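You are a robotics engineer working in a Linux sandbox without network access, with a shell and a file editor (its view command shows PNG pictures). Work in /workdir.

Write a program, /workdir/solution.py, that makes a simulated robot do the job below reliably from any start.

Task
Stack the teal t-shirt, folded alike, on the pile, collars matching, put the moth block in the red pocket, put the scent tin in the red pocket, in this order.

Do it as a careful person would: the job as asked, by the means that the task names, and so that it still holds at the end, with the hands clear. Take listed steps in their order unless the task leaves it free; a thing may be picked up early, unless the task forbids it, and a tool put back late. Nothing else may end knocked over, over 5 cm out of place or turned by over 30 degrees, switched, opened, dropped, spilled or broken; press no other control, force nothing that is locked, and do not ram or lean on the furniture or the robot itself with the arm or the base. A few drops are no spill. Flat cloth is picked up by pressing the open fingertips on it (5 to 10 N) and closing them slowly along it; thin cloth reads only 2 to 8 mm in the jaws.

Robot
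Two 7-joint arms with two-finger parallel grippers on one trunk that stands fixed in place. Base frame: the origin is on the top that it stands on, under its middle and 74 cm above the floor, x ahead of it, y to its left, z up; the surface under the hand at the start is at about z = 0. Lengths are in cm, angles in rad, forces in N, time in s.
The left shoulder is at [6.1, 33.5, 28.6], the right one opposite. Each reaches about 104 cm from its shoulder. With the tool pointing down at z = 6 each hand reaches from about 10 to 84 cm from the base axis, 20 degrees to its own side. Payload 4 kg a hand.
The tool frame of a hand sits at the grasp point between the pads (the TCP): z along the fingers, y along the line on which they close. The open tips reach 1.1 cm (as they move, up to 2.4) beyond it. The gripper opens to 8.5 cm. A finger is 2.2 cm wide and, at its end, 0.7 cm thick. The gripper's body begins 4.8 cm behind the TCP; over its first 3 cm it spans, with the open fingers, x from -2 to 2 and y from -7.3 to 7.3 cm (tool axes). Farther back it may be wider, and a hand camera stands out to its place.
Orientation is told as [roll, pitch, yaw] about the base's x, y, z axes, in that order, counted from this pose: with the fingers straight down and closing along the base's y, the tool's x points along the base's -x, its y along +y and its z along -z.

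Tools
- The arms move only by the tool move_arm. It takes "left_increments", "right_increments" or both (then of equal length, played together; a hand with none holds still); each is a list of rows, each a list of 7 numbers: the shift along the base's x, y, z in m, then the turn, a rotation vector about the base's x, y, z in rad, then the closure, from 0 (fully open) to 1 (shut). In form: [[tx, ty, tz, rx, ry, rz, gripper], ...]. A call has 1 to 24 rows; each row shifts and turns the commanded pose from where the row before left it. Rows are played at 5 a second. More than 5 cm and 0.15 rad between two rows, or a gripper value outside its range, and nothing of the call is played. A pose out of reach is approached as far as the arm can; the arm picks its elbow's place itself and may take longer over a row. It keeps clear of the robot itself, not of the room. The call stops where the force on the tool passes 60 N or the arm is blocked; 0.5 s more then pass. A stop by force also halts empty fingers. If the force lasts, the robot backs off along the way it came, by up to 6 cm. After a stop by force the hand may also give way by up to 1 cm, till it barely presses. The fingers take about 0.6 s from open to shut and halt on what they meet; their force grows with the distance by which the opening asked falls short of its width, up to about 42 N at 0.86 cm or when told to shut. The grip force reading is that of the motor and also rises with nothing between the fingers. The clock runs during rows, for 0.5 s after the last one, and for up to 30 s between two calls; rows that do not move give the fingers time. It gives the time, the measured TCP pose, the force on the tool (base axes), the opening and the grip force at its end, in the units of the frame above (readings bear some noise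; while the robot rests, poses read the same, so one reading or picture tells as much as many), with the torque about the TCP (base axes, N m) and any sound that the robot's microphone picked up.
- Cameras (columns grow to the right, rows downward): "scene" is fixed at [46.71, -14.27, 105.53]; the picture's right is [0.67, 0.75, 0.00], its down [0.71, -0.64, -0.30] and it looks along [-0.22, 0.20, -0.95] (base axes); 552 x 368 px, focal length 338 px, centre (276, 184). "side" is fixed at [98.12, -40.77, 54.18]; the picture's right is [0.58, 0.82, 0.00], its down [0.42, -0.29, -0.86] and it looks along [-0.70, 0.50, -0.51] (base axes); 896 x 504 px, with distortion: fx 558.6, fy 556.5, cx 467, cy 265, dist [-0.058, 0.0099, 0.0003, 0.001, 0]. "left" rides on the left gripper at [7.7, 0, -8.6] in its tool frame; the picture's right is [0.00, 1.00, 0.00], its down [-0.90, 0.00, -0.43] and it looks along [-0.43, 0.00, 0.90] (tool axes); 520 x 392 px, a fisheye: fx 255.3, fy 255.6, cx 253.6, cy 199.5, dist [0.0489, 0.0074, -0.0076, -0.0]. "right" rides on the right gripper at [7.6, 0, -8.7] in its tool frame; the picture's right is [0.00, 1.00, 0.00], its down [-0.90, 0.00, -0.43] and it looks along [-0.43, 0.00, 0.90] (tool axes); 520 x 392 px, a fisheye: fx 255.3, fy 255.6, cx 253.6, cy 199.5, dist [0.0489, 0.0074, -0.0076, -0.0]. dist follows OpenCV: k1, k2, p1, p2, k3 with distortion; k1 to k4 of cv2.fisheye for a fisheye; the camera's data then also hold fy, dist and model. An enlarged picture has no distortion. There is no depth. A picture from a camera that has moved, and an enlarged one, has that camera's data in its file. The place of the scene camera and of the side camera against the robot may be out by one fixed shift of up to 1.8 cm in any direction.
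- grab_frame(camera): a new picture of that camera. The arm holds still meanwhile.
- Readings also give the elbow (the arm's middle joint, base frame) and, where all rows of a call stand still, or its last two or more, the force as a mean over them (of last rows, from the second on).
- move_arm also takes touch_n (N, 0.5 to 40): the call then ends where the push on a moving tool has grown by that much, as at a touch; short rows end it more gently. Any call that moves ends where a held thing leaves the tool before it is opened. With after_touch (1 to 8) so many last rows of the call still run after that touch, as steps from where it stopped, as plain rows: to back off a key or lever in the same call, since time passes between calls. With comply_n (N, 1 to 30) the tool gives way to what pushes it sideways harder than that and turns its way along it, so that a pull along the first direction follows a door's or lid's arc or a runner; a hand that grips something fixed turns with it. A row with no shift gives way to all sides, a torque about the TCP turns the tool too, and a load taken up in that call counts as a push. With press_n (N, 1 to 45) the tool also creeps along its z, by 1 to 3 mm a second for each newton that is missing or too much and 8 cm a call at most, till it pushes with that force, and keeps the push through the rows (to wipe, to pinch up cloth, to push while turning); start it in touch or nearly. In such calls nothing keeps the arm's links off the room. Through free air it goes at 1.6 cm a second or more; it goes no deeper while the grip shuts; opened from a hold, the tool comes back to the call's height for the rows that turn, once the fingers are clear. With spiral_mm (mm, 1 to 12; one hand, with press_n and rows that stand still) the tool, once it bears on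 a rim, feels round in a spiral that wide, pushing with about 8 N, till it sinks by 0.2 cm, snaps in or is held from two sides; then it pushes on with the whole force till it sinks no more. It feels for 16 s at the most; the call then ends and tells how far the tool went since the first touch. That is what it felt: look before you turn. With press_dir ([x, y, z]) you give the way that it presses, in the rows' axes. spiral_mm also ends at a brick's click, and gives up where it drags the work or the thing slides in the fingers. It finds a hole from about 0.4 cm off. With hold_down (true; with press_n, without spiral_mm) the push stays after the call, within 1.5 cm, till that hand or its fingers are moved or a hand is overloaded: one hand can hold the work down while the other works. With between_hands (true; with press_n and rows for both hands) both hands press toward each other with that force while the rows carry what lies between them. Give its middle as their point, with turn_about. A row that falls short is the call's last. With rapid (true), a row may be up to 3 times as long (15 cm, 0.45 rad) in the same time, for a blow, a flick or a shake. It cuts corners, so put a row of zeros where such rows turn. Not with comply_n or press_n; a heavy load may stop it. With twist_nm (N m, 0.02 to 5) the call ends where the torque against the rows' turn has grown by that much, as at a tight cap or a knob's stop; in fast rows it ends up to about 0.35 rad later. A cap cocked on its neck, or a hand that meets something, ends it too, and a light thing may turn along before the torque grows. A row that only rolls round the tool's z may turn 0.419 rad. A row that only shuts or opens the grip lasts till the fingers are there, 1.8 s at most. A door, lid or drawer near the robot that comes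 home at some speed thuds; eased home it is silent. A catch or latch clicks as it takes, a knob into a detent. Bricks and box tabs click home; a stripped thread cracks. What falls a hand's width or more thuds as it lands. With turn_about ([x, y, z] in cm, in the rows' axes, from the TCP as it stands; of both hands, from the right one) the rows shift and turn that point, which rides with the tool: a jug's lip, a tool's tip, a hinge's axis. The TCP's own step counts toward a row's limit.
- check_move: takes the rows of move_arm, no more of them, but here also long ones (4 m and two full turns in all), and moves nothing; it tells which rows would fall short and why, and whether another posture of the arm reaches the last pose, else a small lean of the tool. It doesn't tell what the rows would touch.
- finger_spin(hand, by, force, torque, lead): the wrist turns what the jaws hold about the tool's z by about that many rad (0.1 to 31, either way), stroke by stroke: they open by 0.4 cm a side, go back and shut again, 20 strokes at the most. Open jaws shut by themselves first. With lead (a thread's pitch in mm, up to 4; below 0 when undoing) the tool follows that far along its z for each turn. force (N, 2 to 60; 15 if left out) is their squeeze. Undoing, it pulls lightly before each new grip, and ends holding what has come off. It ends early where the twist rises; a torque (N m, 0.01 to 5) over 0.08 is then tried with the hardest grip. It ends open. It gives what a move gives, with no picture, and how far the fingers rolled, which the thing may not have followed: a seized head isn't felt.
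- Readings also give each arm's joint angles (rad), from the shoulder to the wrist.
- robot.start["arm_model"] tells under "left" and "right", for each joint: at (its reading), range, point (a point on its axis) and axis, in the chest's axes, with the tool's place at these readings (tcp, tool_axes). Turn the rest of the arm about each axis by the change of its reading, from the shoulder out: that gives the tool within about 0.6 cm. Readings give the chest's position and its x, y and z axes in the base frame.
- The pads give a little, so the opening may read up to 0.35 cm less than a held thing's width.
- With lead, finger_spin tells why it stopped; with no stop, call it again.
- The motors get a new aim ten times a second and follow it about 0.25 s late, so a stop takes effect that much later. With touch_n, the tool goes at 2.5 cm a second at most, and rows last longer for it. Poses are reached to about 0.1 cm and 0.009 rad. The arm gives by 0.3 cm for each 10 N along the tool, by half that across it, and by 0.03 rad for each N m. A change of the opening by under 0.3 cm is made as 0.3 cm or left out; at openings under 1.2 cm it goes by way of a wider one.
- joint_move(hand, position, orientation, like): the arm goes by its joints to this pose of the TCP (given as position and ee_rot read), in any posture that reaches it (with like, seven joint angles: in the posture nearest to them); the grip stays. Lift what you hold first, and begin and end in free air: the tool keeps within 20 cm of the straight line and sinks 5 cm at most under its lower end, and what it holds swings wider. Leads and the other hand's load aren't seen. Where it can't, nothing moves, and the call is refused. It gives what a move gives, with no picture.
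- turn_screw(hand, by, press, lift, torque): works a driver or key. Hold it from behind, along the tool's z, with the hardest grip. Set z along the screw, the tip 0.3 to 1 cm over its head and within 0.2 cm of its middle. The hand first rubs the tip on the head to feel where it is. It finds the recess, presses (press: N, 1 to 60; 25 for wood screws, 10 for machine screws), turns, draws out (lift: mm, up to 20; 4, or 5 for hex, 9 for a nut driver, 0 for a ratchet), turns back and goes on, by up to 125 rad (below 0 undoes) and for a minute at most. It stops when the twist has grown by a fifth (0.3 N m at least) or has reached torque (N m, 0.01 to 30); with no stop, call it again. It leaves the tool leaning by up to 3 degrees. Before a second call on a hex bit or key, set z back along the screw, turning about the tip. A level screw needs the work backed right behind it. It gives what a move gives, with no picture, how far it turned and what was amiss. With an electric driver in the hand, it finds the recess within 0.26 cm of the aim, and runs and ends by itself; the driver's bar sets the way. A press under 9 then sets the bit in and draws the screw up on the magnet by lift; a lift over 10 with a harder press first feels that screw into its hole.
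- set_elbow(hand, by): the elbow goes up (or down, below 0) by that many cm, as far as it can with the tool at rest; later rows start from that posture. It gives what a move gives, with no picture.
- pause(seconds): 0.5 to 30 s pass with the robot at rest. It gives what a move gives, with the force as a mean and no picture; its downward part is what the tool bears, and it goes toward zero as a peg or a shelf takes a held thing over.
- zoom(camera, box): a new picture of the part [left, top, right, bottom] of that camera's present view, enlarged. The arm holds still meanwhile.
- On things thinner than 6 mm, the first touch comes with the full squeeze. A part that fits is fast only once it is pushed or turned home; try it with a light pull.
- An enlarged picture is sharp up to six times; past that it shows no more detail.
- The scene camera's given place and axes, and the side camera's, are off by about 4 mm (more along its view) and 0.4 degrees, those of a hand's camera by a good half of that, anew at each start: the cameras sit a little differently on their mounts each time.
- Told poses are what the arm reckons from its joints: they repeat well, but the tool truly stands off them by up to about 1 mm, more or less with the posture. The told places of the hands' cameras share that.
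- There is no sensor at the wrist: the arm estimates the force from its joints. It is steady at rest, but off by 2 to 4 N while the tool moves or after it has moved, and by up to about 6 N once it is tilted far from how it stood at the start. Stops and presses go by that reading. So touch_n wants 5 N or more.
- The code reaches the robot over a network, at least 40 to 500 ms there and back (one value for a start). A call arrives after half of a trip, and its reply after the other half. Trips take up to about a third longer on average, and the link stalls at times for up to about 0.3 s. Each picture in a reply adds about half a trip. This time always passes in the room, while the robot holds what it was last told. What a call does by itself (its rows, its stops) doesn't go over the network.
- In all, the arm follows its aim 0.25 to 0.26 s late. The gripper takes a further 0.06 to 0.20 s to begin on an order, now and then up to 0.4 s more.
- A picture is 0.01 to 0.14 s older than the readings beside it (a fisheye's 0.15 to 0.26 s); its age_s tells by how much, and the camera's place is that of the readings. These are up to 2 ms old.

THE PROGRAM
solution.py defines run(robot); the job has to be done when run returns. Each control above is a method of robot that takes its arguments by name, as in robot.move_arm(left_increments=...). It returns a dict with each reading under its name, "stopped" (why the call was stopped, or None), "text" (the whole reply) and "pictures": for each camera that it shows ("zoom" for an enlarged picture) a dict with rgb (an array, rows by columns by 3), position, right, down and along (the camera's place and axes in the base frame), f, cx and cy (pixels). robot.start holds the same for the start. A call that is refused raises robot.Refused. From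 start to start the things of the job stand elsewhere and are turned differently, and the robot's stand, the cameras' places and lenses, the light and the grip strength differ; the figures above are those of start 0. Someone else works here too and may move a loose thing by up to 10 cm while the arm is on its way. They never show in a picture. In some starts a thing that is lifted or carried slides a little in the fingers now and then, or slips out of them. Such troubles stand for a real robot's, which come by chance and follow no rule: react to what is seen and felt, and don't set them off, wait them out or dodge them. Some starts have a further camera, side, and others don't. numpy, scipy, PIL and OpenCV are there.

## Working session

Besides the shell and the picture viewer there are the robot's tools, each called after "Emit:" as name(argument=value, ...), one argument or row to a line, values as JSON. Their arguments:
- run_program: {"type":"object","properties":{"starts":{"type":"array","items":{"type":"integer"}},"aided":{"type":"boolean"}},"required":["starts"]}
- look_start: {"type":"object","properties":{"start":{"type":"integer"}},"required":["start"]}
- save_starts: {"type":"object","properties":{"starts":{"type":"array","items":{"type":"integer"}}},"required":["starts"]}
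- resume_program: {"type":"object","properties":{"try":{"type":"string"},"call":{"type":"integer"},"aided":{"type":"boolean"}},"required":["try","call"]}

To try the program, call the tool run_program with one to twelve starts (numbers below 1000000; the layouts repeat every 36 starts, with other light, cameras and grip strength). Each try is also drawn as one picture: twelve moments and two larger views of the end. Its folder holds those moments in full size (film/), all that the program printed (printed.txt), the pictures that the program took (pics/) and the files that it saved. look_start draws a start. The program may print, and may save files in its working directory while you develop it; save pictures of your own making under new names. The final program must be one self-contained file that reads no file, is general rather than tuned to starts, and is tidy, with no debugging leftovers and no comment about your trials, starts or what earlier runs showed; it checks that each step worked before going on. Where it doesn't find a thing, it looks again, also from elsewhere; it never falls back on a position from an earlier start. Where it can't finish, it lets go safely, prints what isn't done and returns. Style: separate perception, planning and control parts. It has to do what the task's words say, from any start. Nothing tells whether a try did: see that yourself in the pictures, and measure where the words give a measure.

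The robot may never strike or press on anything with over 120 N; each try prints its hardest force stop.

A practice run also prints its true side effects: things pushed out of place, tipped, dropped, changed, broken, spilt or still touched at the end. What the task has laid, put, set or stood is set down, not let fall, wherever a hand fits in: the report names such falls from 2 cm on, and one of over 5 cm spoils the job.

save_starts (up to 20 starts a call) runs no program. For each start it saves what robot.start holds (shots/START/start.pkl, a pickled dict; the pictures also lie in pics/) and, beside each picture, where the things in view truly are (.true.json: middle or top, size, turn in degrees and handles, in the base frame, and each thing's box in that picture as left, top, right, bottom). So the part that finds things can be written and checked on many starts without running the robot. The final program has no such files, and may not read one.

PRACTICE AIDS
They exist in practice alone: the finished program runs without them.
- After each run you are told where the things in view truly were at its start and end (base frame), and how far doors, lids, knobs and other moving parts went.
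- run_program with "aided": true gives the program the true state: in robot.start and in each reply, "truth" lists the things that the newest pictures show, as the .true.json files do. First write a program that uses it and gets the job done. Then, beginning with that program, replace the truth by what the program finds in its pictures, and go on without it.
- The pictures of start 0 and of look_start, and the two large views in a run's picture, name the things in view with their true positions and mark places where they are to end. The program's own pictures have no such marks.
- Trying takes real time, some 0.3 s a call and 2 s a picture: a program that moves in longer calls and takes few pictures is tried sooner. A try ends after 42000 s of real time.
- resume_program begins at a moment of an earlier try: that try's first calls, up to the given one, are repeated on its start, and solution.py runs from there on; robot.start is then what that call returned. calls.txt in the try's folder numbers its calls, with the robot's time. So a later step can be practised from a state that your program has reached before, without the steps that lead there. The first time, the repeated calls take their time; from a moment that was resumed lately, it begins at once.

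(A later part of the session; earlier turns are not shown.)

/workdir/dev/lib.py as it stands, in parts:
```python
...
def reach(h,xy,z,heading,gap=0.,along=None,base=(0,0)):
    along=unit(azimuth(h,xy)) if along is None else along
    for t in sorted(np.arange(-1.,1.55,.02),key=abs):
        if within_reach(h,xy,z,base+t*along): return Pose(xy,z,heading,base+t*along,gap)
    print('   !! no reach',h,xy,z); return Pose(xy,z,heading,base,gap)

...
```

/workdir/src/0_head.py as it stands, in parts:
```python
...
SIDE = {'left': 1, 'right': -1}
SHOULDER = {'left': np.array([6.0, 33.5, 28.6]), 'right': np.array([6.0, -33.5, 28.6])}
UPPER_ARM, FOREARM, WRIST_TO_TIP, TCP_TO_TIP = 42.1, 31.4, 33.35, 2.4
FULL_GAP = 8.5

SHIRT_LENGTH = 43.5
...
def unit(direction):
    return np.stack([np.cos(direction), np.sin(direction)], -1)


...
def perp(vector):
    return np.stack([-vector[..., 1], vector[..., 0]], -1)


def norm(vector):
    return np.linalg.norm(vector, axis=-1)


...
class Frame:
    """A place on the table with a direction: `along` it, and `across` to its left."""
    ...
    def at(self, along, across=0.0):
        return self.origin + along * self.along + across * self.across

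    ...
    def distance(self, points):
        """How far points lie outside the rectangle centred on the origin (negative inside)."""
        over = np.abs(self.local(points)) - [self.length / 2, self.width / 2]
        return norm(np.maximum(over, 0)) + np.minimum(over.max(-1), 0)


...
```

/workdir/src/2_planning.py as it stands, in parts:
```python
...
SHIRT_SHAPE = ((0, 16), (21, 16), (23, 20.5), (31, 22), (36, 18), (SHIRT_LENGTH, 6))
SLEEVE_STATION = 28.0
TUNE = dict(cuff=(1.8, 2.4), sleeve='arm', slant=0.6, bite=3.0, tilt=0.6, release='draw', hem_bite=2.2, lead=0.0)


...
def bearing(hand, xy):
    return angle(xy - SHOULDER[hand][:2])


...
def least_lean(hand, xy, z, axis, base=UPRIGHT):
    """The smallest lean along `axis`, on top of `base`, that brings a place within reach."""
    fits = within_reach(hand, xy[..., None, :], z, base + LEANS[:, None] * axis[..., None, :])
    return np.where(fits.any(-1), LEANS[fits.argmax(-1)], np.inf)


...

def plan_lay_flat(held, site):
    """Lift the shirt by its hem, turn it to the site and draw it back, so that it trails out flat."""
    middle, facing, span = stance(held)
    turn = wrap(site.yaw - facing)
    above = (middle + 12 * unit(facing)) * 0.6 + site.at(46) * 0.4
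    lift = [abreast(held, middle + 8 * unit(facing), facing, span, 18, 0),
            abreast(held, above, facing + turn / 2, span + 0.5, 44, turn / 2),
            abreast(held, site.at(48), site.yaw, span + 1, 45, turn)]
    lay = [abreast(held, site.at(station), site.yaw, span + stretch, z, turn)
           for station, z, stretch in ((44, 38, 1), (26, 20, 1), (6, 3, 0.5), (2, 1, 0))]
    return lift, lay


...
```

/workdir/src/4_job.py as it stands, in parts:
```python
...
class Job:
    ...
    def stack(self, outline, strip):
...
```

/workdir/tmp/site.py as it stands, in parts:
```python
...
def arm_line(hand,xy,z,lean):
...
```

```bash
cd /workdir; cat src/3_control.py src/4_job.py; cat dev/tail.py dev/build.py
```

```text
# -------------------------------------------------------------------------------- control

class Arms:
    """Moves the two hands through poses and reads what they feel and see."""

    def __init__(self, robot):
        self.robot = robot
        self.reading = robot.start
        self.gap = {hand: self.width(hand) for hand in HANDS}

    def width(self, hand):
        return self.reading[f'{hand}_grip_width']

    def pose(self, hand):
        rotation = Rotation.from_euler('xyz', self.reading[f'{hand}_ee_rot'])
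        fingers = rotation.apply([0, 0, -1])
        lean = fingers[:2] / np.sinc(np.arccos(np.clip(-fingers[2], -1, 1)) / np.pi)
        tip = np.array(self.reading[f'{hand}_position']) + TCP_TO_TIP * fingers
        heading = angle((leaning(lean).inv() * rotation).apply([-1, 0, 0]))
        by_wrist = bearing(hand, tip[:2]) - SIDE[hand] * self.reading[f'{hand}_joint angles'][6]
        return Pose(tip[:2], tip[2], by_wrist + wrap(heading - by_wrist), lean, self.gap[hand])

    def poses(self):
        return {hand: self.pose(hand) for hand in HANDS}

    def look(self, hand):
        return View(self.robot.grab_frame(camera=hand)['pictures'][hand])

    def swing(self, hand, pose):
        """Takes an empty hand through free air to a pose, with its elbow up."""
        out = bearing(hand, pose.xy - WRIST_TO_TIP * pose.lean)
        posture = [-SIDE[hand] * out, 0.4, 0, 1.6, 0, 0.9, -SIDE[hand] * (pose.heading - out)]
        try:
            self.reading = self.robot.joint_move(hand=hand, position=pose.tcp.tolist(),
                                                 orientation=pose.rotation.as_euler('xyz').tolist(),
                                                 like=[float(joint) for joint in posture])
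        except self.robot.Refused:
            self.follow({hand: pose})

    @staticmethod
    def rows_between(start, goal, step, count):
        """Equally many rows for each hand, at least `count` and none longer than `step`."""
        while True:
            rows = {}
            for hand in start:
                path = [start[hand].towards(goal[hand], share) for share in np.linspace(0, 1, count + 1)]
                rows[hand] = np.array([[*(b.tcp - a.tcp) / 100, *(b.rotation * a.rotation.inv()).as_rotvec(),
                                        np.clip(1 - b.gap / FULL_GAP, 0, 1)] for a, b in zip(path, path[1:])])
            every = np.vstack(list(rows.values()))
            turning = max(abs(goal[hand].heading - start[hand].heading) for hand in start) / count
            excess = max(norm(every[:, :3]).max() * 100 / step, norm(every[:, 3:6]).max() / 0.148, turning)
            if excess <= 1:
                return rows
            count = max(count + 1, int(count * excess))

    def follow(self, *stops, step=4.9, counts=(), **options):
        """Moves one or both hands through stops; `counts` are the least rows for the first legs."""
        now = {hand: self.pose(hand) for hand in stops[0]}
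        rows = {hand: [] for hand in now}
        for index, stop in enumerate(stops):
            leg = self.rows_between(now, stop, step, counts[index] if index < len(counts) else 1)
            for hand in rows:
                rows[hand] += leg[hand].tolist()
            now = stop
        for first in range(0, len(next(iter(rows.values()))), 24):
            self.reading = self.robot.move_arm(
                **{f'{hand}_increments': rows[hand][first:first + 24] for hand in rows}, **options)
            self.gap.update({hand: pose.gap for hand, pose in now.items()})
            if self.reading['stopped']:
                if 'touch_n' not in options:
                    raise Trouble(f'a move was stopped: {self.reading["stopped"]}')
                return

    def miss(self, goals):
        """How far the hands are from where they should be."""
        return max(norm(self.pose(hand).tcp - goal.tcp) for hand, goal in goals.items())

    def rise(self, z):
        low = {hand: reaching(hand, pose.but(z=z)) for hand, pose in self.poses().items() if pose.z < z - 1}
        if low:
            self.follow(low)

    def pinch(self, pinches, surface):
        """Lowers the open fingertips onto the cloth and shuts them along it under a light push."""
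        down = {hand: pinch.pose.but(z=surface + 0.7 + 1.1 * np.sin(norm(pinch.pose.lean)))
                for hand, pinch in pinches.items()}
        self.follow(down)
        if self.miss(down) > 1.2:
            raise Trouble('the hands did not get to the cloth')
        now = self.poses()
        shut = {hand: now[hand].moved(pinch.slide, gap=0.0) for hand, pinch in pinches.items()}
        self.follow(now, shut, counts=(2, 5), press_n=7)
        self.check_cloth()
        return self.poses()

    def check_cloth(self):
        for hand in HANDS:
            if self.width(hand) < 0.08:
                raise Trouble(f'the {hand} hand holds no cloth')

    def carry(self, stops, **options):
        self.follow(*stops, **options)
        self.check_cloth()

    def unpinch(self, ways, sweep):
        """Opens both hands towards the cloth's free edge and strokes the pinched tuck flat that way."""
        now = self.poses()
        self.follow(*({hand: reaching(hand, now[hand].moved(way * shift, rise, gap=5.0)) for hand, way in ways.items()}
                      for shift, rise in ((2.3, 0), (2.3 + sweep, 0.3), (3.0 + sweep, 7))), counts=(3, 2))

    def let_go(self, surface):
        """Lowers whatever the hands still hold, opens them and lifts them clear."""
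        for hand in HANDS:
            pose = self.pose(hand)
            if pose.gap < self.width(hand) - 0.08 and pose.z > surface + 3:
                self.follow({hand: reaching(hand, pose.but(z=surface + 2))}, touch_n=10)
        self.follow({hand: pose.but(gap=max(self.width(hand) + 1.5, 5.0)) for hand, pose in self.poses().items()})
        self.rise(16)


# -------------------------------------------------------------------------------- the job

class Job:
    """Looks, decides what comes next, has it done, and looks again."""

    LOOKOUTS = ((31, -28), (50, -35), (28, -52), (24, -12), (48, -12), (50, -56))

    def __init__(self, robot):
        self.arms = Arms(robot)
        self.table = self.pile = self.pocket = None
        self.shirt_at = np.array([44.0, 32.0])
        self.flat = None
        self.places = {}

    def look_down(self, hand, xy, z=44.0):
        """A picture from above a place, with the other hand out of the way."""
        other = 'left' if hand == 'right' else 'right'
        rest = look_pose(other, (38, SIDE[other] * 36), 36.0)
        self.arms.rise(12)
        if self.arms.miss({other: rest}) > 12:
            self.arms.swing(other, rest)
        if self.arms.width(hand) < FULL_GAP - 0.5:
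            self.arms.follow({hand: self.arms.pose(hand).moved(rise=1.0, gap=FULL_GAP)})
        self.arms.swing(hand, look_pose(hand, xy, z))
        return self.arms.look(hand)

    # the scene

    def on_table(self, point):
        return point[0] < self.table.far and self.pile.distance(point) > 2 and self.pocket.distance(point) > 1

    def survey(self):
        views = []
        for lookout in self.LOOKOUTS:
            views.append(self.look_down('right', lookout))
            self.pocket = find_pocket(views[-1])
            self.pile = find_pile(views[-1])
            if self.pile and self.pocket:
                break
        else:
            raise Trouble('the pile and the red pocket were not found')
        views.append(self.look_down('right', self.pile.at(0, 4), 38.0))
        self.update_tray(views[-1])
        far = find_table_edge(views[-1], 0)
        view = self.look_down('left', self.shirt_at)
        self.table = Table(max(far, find_table_edge(view, 0)), find_table_edge(view, 1), [])
        outline = find_shirt(view, 0.3)
        if outline is not None:
            self.shirt_at = outline.mean(0)
        for item in (BLOCK, TIN):
            found = (find_item(view, item, DISH_FLOOR, self.on_table) for view in views)
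            self.places[item] = next((place for place in found if place), None) or self.locate(item)
        self.table.obstacles = self.obstacles()

    def update_tray(self, view):
        self.pocket = find_pocket(view) or self.pocket
        self.pile = find_pile(view) or self.pile
        if abs(self.pile.yaw - self.pocket.yaw) < 0.08:
            self.pile.yaw = self.pocket.yaw

    def obstacles(self):
        block, tin = (self.places[item].origin for item in (BLOCK, TIN))
        return [Frame((block + tin) / 2, angle(tin - block), *DISH_SIZE),
                replace(self.pocket, length=self.pocket.length + 1.5, width=self.pocket.width + 1.5),
                Frame(SHOULDER['left'][:2], 0.0, 11, 11), Frame(np.array([2.0, 0.0]), 0.0, 11, 10)]

    # the shirt

    def see_shirt(self):
        """A view from right above the shirt, and its outline."""
        for spot in (None, None, (44, 30), (40, 0), (30, 40), None):
            aim = self.shirt_at if spot is None else np.array(spot, float)
            view = self.look_down('left', aim)
            outline = find_shirt(view, 0.3)
            if outline is not None:
                self.shirt_at = (outline.min(0) + outline.max(0)) / 2
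                is_heap = np.ptp(outline, axis=0).max() < 32
                if view.sees_whole(outline, 0.3) and norm(self.shirt_at - aim) < (4 if is_heap else 12):
                    return view, outline
        raise Trouble('the teal t-shirt was not found')

    def take_cloth(self, pinches, outline, surface=0.0, hover=6.0):
        """Goes to both pinches, makes sure that the cloth has not been moved meanwhile, and takes it."""
        above = {hand: reaching(hand, pinch.pose.but(z=hover)) for hand, pinch in pinches.items()}
        for hand, pose in above.items():
            crossing = np.clip(-SIDE[hand] * pose.xy[1] - 12, 0, 14)
            above[hand] = pose, reaching(hand, pose.moved([0, SIDE[hand] * crossing], 8.0))
        for hand in HANDS:
            self.arms.swing(hand, above[hand][1])
        self.arms.follow({hand: above[hand][0] for hand in HANDS}, counts=(3,))
        for hand in HANDS:
            if not still_there(self.arms.look(hand), outline, pinches[hand].pose.xy, surface + 0.3):
                raise Trouble('the shirt has been moved')
        return self.arms.pinch(pinches, surface)

    def shake_out(self, outline):
        held = self.take_cloth(plan_cuff_pinches(*find_cuffs(outline)), outline, hover=10.0)
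        lift, lay = plan_shake_out(held, self.table)
        self.arms.carry(lift)
        self.arms.carry(lay)
        now = self.arms.poses()
        self.arms.follow({hand: pose.but(gap=7.0) for hand, pose in now.items()},
                         {hand: pose.moved([1.5 * SIDE[hand], 0], 7, gap=7.0) for hand, pose in now.items()})
        self.shirt_at = stance(now)[0] - [0, 11]
        self.flat = None

    def lay_flat(self, outline, hem):
        site = choose_folding_site(self.table)
        held = self.take_cloth(plan_hem_pinches(outline, hem), outline)
        lift, lay = plan_lay_flat(held, site)
        self.arms.carry(lift)
        self.arms.carry(lay)
        self.arms.unpinch({hand: -site.along for hand in HANDS}, 1.5)
        self.shirt_at = site.at(SHIRT_LENGTH / 2)
        self.flat = site

    def fold_side(self, outline, shirt, side, half_width):
        held = self.take_cloth(plan_side_pinches(outline, shirt, side), outline)
        self.arms.carry(plan_side_fold(held, shirt, side, half_width), step=3.5)
        self.arms.unpinch({hand: -side * shirt.across for hand in HANDS}, 2.0)

    def stack(self, outline, strip):
        held = self.take_cloth(plan_shoulder_pinches(outline, strip), outline, surface=0.4)
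        self.arms.carry(plan_strip_lift(held, strip), step=4.0)
        stops = plan_stacking(held, strip, self.pile)
        self.arms.carry([stops[0], stops[0]], step=4.0, counts=(1, 4))
        self.hook('hanging')
        self.arms.carry(stops[1:3], step=3.0)
        self.hook('turning')
        self.arms.carry(stops[3:], step=3.0)
        self.hook('laid')
        ways = {hand: -unit(self.pile.yaw - side * TUNE['slant']) for hand, side in SIDE.items()}
        if TUNE['release'] == 'sweep':
            self.arms.unpinch(ways, 2.5)
        else:
            now = self.arms.poses()
            self.arms.follow(*({hand: now[hand].moved(way * shift, rise, gap=2.2) for hand, way in ways.items()}
                               for shift, rise in ((0, 0.2), (0.5, 0.3), (4.5, 1.0), (6, 7))), counts=(1, 2, 2))

    def hook(self, name):
        pass

    def advance_shirt(self):
        """Does the step that the shirt's present shape calls for; true once it has been stacked."""
        view, outline = self.see_shirt()
        goal = self.pile.width + 0.3
        shirt = self.flat and find_hem(outline, self.flat.yaw, 21)
        if shirt and shirt.length > SHIRT_LENGTH - 4 and print_area(view, outline, 0.3) < 8:
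            if shirt.width > 29:
                self.flat = shirt
                self.fold_side(outline, shirt, -1, goal / 2)
                return False
            if shirt.width > goal + 3.5 and self.flat.width:
                body = replace(self.flat, origin=shirt.at(0, (shirt.width - self.flat.width) / 2))
                folded = shirt.width - self.flat.width / 2
                self.fold_side(outline, body, 1, goal / 2 + (goal / 2 - folded) / 2)
                return False
            strip = find_hem(outline, shirt.yaw, 36)
            if strip and abs(strip.width - goal) < 3.5:
                self.stack(outline, strip)
                return True
        for yaw in (1.6, 1.2, 0.8, 0.4, 0.0, -0.4, -0.8, -1.2, -1.6):
            hem = find_hem(outline, yaw, 13)
            if hem and 28 < hem.width < 35:
                self.lay_flat(outline, hem)
                return False
        self.shake_out(outline)
        return False

    def stack_shirt(self):
        for _ in range(9):
            try:
                if self.advance_shirt():
                    break
            except Trouble as trouble:
                print(f'Trying again: {trouble}.')
                self.arms.let_go(0.0)
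        else:
            raise Trouble('the t-shirt could not be folded')
        view = self.look_down('right', self.pile.origin, 34.0)
        outline = find_shirt(view, PILE_TOP + 1)
        if outline is None:
            raise Trouble('the t-shirt is not on the pile')
        print('misfits', misfits(outline, self.pile).round(1), 'print', print_area(view, outline, PILE_TOP + 1))
        self.hook('stacked')

    # the block and the tin

    def locate(self, item):
        known = self.places.get(item)
        for spot in ([] if known is None else [known.origin + [4, 0]]) + list(self.LOOKOUTS):
            place = find_item(self.look_down('right', spot, 36.0), item, DISH_FLOOR, self.on_table)
            if place:
                return place
        raise Trouble(f'the {item.name} was not found')

    def pick(self, item):
        """Hovers over the item till it is seen right under the hand, then takes it."""
        arms = self.arms
        for _ in range(4):
            grasp = plan_grasp(item, self.places[item], DISH_FLOOR)
            hover = reaching('right', grasp.moved(-9 * grasp.lean, 9.0))
            arms.swing('right', hover)
            place = find_item(arms.look('right'), item, DISH_FLOOR, self.on_table)
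            is_under = place and norm(place.origin - grasp.xy) < 2.5
            self.places[item] = place or self.locate(item)
            if is_under:
                break
        else:
            raise Trouble(f'the {item.name} does not keep its place')
        grasp = plan_grasp(item, place, DISH_FLOOR)
        arms.follow({'right': grasp.moved(-3.5 * grasp.lean, 3.5)})
        arms.follow({'right': grasp}, touch_n=10)
        if arms.miss({'right': grasp}) > 0.6:
            raise Trouble(f'the fingers did not get round the {item.name}')
        arms.follow({'right': grasp.but(gap=item.length - 0.75)}, counts=(3,))
        self.check_held(item)
        return grasp.but(gap=item.length - 0.75)

    def check_held(self, item):
        if abs(self.arms.width('right') - item.length) > 0.5:
            raise Trouble(f'the {item.name} is not in the hand')

    def in_pocket(self, item):
        view = self.look_down('right', self.pocket.origin, 26.0)
        self.pocket = find_pocket(view) or self.pocket
        return find_item(view, item, POCKET_FLOOR, lambda point: self.pocket.distance(point) < 0) is not None

    def stow(self, item, station):
        arms = self.arms
        for _ in range(5):
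            if self.in_pocket(item):
                return
            try:
                way, down = plan_delivery(self.pick(item), DISH_FLOOR, self.pocket, self.pile, station)
                arms.follow(*({'right': pose} for pose in way), step=3.5)
                self.check_held(item)
                arms.follow({'right': down}, touch_n=9)
                if arms.miss({'right': down}) > 1.6:
                    raise Trouble(f'the {item.name} did not get into the pocket')
                opened = arms.pose('right').but(gap=item.length + 1.5)
                arms.follow({'right': opened}, {'right': opened.moved(-6 * opened.lean, 6.0)}, counts=(3,))
            except Trouble as trouble:
                print(f'Trying again: {trouble}.')
                arms.let_go(0.0)
        raise Trouble(f'the {item.name} was not seen in the pocket')


def run(robot):
    job = Job(robot)
    steps = [('finding the things', job.survey),
             ('stacking the teal t-shirt on the pile', job.stack_shirt),
             ('putting the moth block in the red pocket', lambda: job.stow(BLOCK, 3.0)),
             ('putting the scent tin in the red pocket', lambda: job.stow(TIN, -6.0))]
    for index, (_, step) in enumerate(steps):
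        try:
            step()
        except (Trouble, robot.Refused) as trouble:
            print(f'Stopped: {trouble}. Not done: {"; ".join(name for name, _ in steps[index:])}.')
            job.arms.let_go(0.0)
            return
    print('Done.')


# ============================ development only ============================
import os as _os, time as _time, traceback as _tb, inspect as _inspect
VARIANTS = {}
#VARIANTS#
_START = int(_os.getcwd().split('start')[-1].split('_')[0])
TUNE.update(VARIANTS.get(_START, {}))
_LOG = open('log.txt', 'w')
def _log(*a): print(*a, file=_LOG, flush=True)
class _Spy:
    def __init__(s, robot): s.r = robot; s.start = robot.start; s.Refused = robot.Refused; s.n = 0; s.t0 = _time.time(); s.clock = robot.start['clock']; s.pics = 0; s.job = None
    def __getattr__(s, name):
        def call(**kw):
            s.n += 1; t = _time.time()
            who = [f.function for f in _inspect.stack(0)[1:9] if f.function not in ('follow', 'run', '_run', '<lambda>', 'advance_shirt', 'stack_shirt', '<module>')][:3]
            try: r = getattr(s.r, name)(**kw)
            except s.Refused as e:
                _log(f'#{s.n} {name} {who} REFUSED {e}'); raise
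            head = f"#{s.n} [{_time.time()-s.t0:.0f}s] {'<'.join(who)} {name} real {_time.time()-t:.0f}"
            if name in ('grab_frame', 'zoom'):
                T = {x['name']: x for x in r.get('truth') or []}
                _log(head, kw, {k: {a: b for a, b in v.items() if a in ('centre', 'own_corners', 'neck', 'top_z', 'lies_open', 'yaw', 'corners')} for k, v in T.items() if k[:4] in ('teal', 'moth', 'scen')})
                return r
            if 'clock' in r:
                line = ''
                for h in HANDS:
                    if kw.get('hand') == h or h + '_increments' in kw:
                        line += f" | {h[0]} {np.round(r[h+'_position'],1).tolist()} w {r[h+'_grip_width']} g {r[h+'_gripper_force']} F {r[h+'_ft_force']} q {np.round(r[h+'_joint angles'],1).tolist()}".replace(', ', ' ')
                _log(head, f"sim {r['clock']-s.clock:.1f}", 'STOP ' + str(r['stopped']) if r['stopped'] else '', line); s.clock = r['clock']
                for l in r['text'].split('\n'):
                    if l and not l.startswith(('clock', 'left_', 'right_', 'chest')) and 'joints allow' not in l: _log('    !', l[:300])
            return r
        return call
def _save(name, view, z):
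    cv2.imwrite(name + '.png', (view.map(z)[..., ::-1] * 205).clip(0, 255).astype(np.uint8))
_see = Job.see_shirt
def _see_shirt(self):
    view, outline = _see(self); self.k = getattr(self, 'k', 0) + 1; _save(f'shirt{self.k}', view, 0.3)
    h = self.flat and find_hem(outline, self.flat.yaw, 21)
    _log('SHIRT', self.k, h, h and side_edges(outline, h, 2, 41)[::12, 1:].round(1).T.tolist()); return view, outline
Job.see_shirt = _see_shirt
def _hook(self, name):
    _log('HOOK', name); r = self.arms.robot
    if 'side' in r.start['pictures']:
        cv2.imwrite(f'{name}_side.png', r.grab_frame(camera='side')['pictures']['side']['rgb'][..., ::-1])
    elif name != 'stacked':
        cv2.imwrite(f'{name}_side.png', r.grab_frame(camera='scene')['pictures']['scene']['rgb'][..., ::-1])
    if name in ('hanging', 'stacked'):
        v = self.arms.look('right'); _save(name, v, PILE_TOP + 1); _log('  pile', self.pile, find_pile(v), find_pocket(v))
        cv2.imwrite(f'{name}_right.png', (v.rgb[..., ::-1] * 205).clip(0, 255).astype(np.uint8))
    if name == 'stacked':
        u = v.pixels(np.r_[self.pile.origin, PILE_TOP]); box = [int(max(0, u[0] - 115)), int(max(0, u[1] - 115)), int(min(520, u[0] + 115)), int(min(392, u[1] + 115))]
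        cv2.imwrite('stacked_zoom.png', r.zoom(camera='right', box=box)['pictures']['zoom']['rgb'][..., ::-1])
Job.hook = _hook
_site = choose_folding_site
def choose_folding_site(table):
    s = _site(table); _log('SITE', s.origin, round(s.yaw, 2), 'far', round(table.far), 'left', round(table.left)); return s
_run = run
def run(robot):
    _log('TUNE', TUNE)
    try: _run(_Spy(robot))
    except Exception:
        _log(_tb.format_exc()); print(_tb.format_exc()[-600:])
"""build.py final | dev [variants.py]"""
import sys,glob
s=''.join(open(f).read() for f in sorted(glob.glob('/workdir/src/[0-9]_*.py')))
if sys.argv[1]=='dev': s+=open('/workdir/dev/tail.py').read().replace('#VARIANTS#',open(sys.argv[2]).read() if len(sys.argv)>2 else '')
open('/workdir/solution.py','w').write(s)
```

```bash
cd /workdir; cat dev/ed.py dev/mockall.sh; python3 - <<'EOF'
import re
p='src/2_planning.py'; s=open(p).read()
a=s.index('def choose_folding_site'); b=s.index('def plan_lay_flat')
new='''def arm_line(hand, xy, z, lean):
    """Points along the arm, from its shoulder to the hand, with the elbow up."""
    tilt = norm(lean)
    tip = np.c_[xy, np.full(len(xy), z)]
    wrist = tip + WRIST_TO_TIP * np.c_[-np.sinc(tilt / np.pi)[:, None] * lean, np.cos(tilt)]
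    span = norm(wrist - SHOULDER[hand])[:, None]
    out = (wrist - SHOULDER[hand]) / span
    up = np.array([0, 0, 1]) - out[:, 2:] * out
    part = (span ** 2 + UPPER_ARM ** 2 - FOREARM ** 2) / (2 * span)
    elbow = SHOULDER[hand] + part * out + np.sqrt(np.maximum(UPPER_ARM ** 2 - part ** 2, 0)) * up / norm(up)[:, None]
    joints = [np.broadcast_to(SHOULDER[hand], tip.shape), elbow, wrist, (wrist + tip) / 2]
    return np.stack([a + (b - a) * share for a, b in zip(joints, joints[1:]) for share in np.linspace(0, 1, 7)], 1)


def strain(grips):
    """How awkward it is for both hands to be at their places at once, each leaning along its axis."""
    cost, lines = 0.0, {}
    for hand, (xy, axis) in grips.items():
        lean = np.clip(least_lean(hand, xy, 0.5, axis), -1.5, 1.5)
        cost += lean ** 2
        lines[hand] = arm_line(hand, xy, 3.0, lean[:, None] * axis)
    between = norm(lines['left'][:, :, None] - lines['right'][:, None]).min((1, 2)) - 2 * ARM_RADIUS
    mast = np.min([MAST.distance(line[..., :2]).min(1) for line in lines.values()], 0) - ARM_RADIUS
    return cost + 0.02 * np.maximum(5 - np.minimum(between, mast), 0) ** 2


def choose_folding_site(table):
    """Where the hem's middle is to lie, and the shirt's direction: in the clear and in easy reach."""
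    grid = np.meshgrid(np.arange(16, 38.0), np.arange(-8, 28.0), np.arange(0, 0.75, 0.1))
    x, y, yaw = (values.ravel() for values in grid)
    sites = Frame(np.c_[x, y], yaw)
    room = np.min([table.room(sites.at(a, share * np.interp(a, *zip(*SHIRT_SHAPE))))
                   for a in np.linspace(0, SHIRT_LENGTH, 12) for share in np.linspace(-1, 1, 7)], 0)
    clear = room > min(3.0, room.max() - 1.0)
    sites, room = Frame(sites.origin[clear], yaw[clear]), room[clear]
    cost = np.maximum(3.5 - room, 0) ** 2 - 0.002 * np.minimum(room, 6)
    cost += 0.1 * (sites.yaw - 0.3) ** 2 + 1e-4 * (sites.origin[:, 1] - 2) ** 2
    hem = {hand: sites.at(-1, side * 14.5) for hand, side in SIDE.items()}
    cost += 0.3 * strain({hand: (xy, unit(bearing(hand, xy))) for hand, xy in hem.items()})
    for side in SIDE.values():
        cost += strain({'right': (sites.at(2, side * 15), sites.along),
                        'left': (sites.at(SLEEVE_STATION, side * 19.5), sites.along)})
    cost += strain({hand: (sites.at(40.5, side * 8.5), perp(unit(sites.yaw + side * TUNE['slant'])))
                    for hand, side in SIDE.items()})
    best = cost.argmin()
    return Frame(sites.origin[best], sites.yaw[best])


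'''
s=s[:a]+new+s[b:]
s=s.replace("SLEEVE_STATION = 28.0\n","SLEEVE_STATION = 28.0\nMAST = Frame(np.array([2.0, 0.0]), 0.0, 4.2, 4.2)\n")
open(p,'w').write(s)
p='src/0_head.py'; s=open(p).read()
s=s.replace("FULL_GAP = 8.5","ARM_RADIUS, FULL_GAP = 4.6, 8.5")
open(p,'w').write(s)
EOF
python3 dev/build.py dev; time bash dev/mockall.sh 2>&1 | tail -80
```

```text
def sub(p,a,b):
    p='/workdir/'+p; s=open(p).read(); assert s.count(a)>=1,(p,a); open(p,'w').write(s.replace(a,b))
def between(p,a,b,new):
    p='/workdir/'+p; s=open(p).read(); i=s.index(a); j=s.index(b,i); open(p,'w').write(s[:i]+new+s[j:])
cd /workdir; (for i in ${@:-$(seq 0 19)}; do echo $i; done | xargs -P2 -I{} sh -c 'python3 dev/mock2.py {} > tmp/mock_{}.txt 2>&1'); for i in ${@:-$(seq 0 19)}; do cat tmp/mock_$i.txt; done | grep -v "'arms') [12]" | grep -v "mast') [23]" | grep -v -E "RuntimeWarn|dq\*=" | sed 's/misfits.*print 0.0 | //' | cut -c1-700
0 Done. |  [26. 18.] 0.1 far 71 left 62 clock 85
1 Done. |  [23.  4.] 0.3 far 71 left 55 clock 83
2 Done. |  [21.  9.] 0.4 far 71 left 69 clock 85
3 Done. |  [24.  0.] 0.3 far 71 left 47 clock 85
4 Done. |  [24.  0.] 0.3 far 71 left 45 clock 86
5 Done. |  [24.  0.] 0.3 far 71 left 58 clock 85
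6 Done. |  [24.  2.] 0.3 far 71 left 45 clock 84
7 Done. |  [26.  3.] 0.2 far 71 left 53 clock 84
8 Done. |  [24.  0.] 0.3 far 71 left 43 clock 86
9 Done. |  [16.  7.] 0.2 far 61 left 55 clock 84
10 Done. |  [27.  9.] 0.4 far 71 left 66 clock 83
11 Done. |  [24.  0.] 0.3 far 71 left 44 clock 85
12 Done. |  [24.  0.] 0.3 far 71 left 57 clock 87
13 Done. |  [24.  0.] 0.3 far 71 left 59 clock 87
     ('stack', 'left j7') -3.02
14 Done. |  [16.  4.] 0.2 far 61 left 55 clock 83
     ('shake_out', 'right j7') -2.86
     ('stack', 'left j7') -3.04
15 Done. |  [24.  1.] 0.3 far 71 left 47 clock 84
16 Done. |  [20.  3.] 0.6 far 61 left 57 clock 85
17 Done. |  [26. 18.] 0.1 far 71 left 61 clock 85
     ('stack', 'right short') [ 33. -32.  10.] 1.2 0.04 q[-0.5  0.3  0.   2.5 -1.   0.5  0.3]
18 Done. |  [24.  0.] 0.3 far 71 left 48 clock 88
     ('stack', 'left j7') -2.97
19 Done. |  [26. 16.] 0.2 far 71 left 68 clock 83
real	1m4.430s
user	1m54.163s
sys	0m9.827s
```

```bash
cd /workdir; cat > dev/v5.py <<'EOF'
VARIANTS = {
 0: dict(),
 1: dict(release='sweep'),
 2: dict(sleeve='edge', bite=2.2),
 3: dict(slant=0.0, bite=2.4, tilt=0.9),
 4: dict(slant=0.0, bite=2.4, release='sweep', sleeve='edge', cuff=(1.3, 1.7)),
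 5: dict(slant=0.35, bite=2.6, tilt=0.9, cuff=(1.3, 1.7)),
 7: dict(slant=0.35, bite=2.2, tilt=0.3, release='sweep', sleeve='edge'),
 9: dict(tilt=0.9),
 13: dict(slant=0.9, bite=3.0, tilt=0.6, sleeve='edge'),
 14: dict(slant=0.35, bite=3.0, tilt=0.6, release='sweep'),
 17: dict(slant=0.6, bite=2.2, tilt=0.3, release='sweep'),
 19: dict(slant=0.35, bite=2.2, tilt=0.6, sleeve='edge', cuff=(1.3, 1.7)),
}
EOF
python3 dev/build.py dev dev/v5.py; bash dev/mockall.sh 3 4 5 7 9 13 14 17 19
```

```text
3 Done. |  [24.  0.] 0.3 far 71 left 47 clock 85
     ('stack', 'left short') [ 43. -28.   9.] 0.8 0.08 q[ 1.   0.9  0.   1.8 -2.9  0.3  0.4]
4 Done. |  [24.  0.] 0.3 far 71 left 45 clock 87
5 Done. |  [24.  0.] 0.3 far 71 left 58 clock 85
     ('stack', 'left short') [ 39. -28.  12.] 0.7 0.06 q[ 1.   0.8  0.   1.8 -3.   0.3  0.7]
7 Done. |  [26.  3.] 0.2 far 71 left 53 clock 85
9 Done. |  [16.  7.] 0.2 far 61 left 55 clock 84
     ('stack', 'left short') [ 29. -22.   9.] 1.1 0.09 q[ 1.1  0.7  0.   2.2 -2.9  0.6  0.8]
13 Done. |  [24.  0.] 0.3 far 71 left 59 clock 88
     ('stack', 'left j7') -3.02
14 Done. |  [16.  4.] 0.2 far 61 left 55 clock 83
     ('shake_out', 'right j7') -2.86
     ('stack', 'left j7') -3.05
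17 Done. |  [26. 18.] 0.1 far 71 left 61 clock 85
19 Done. |  [26. 16.] 0.2 far 71 left 68 clock 85
```

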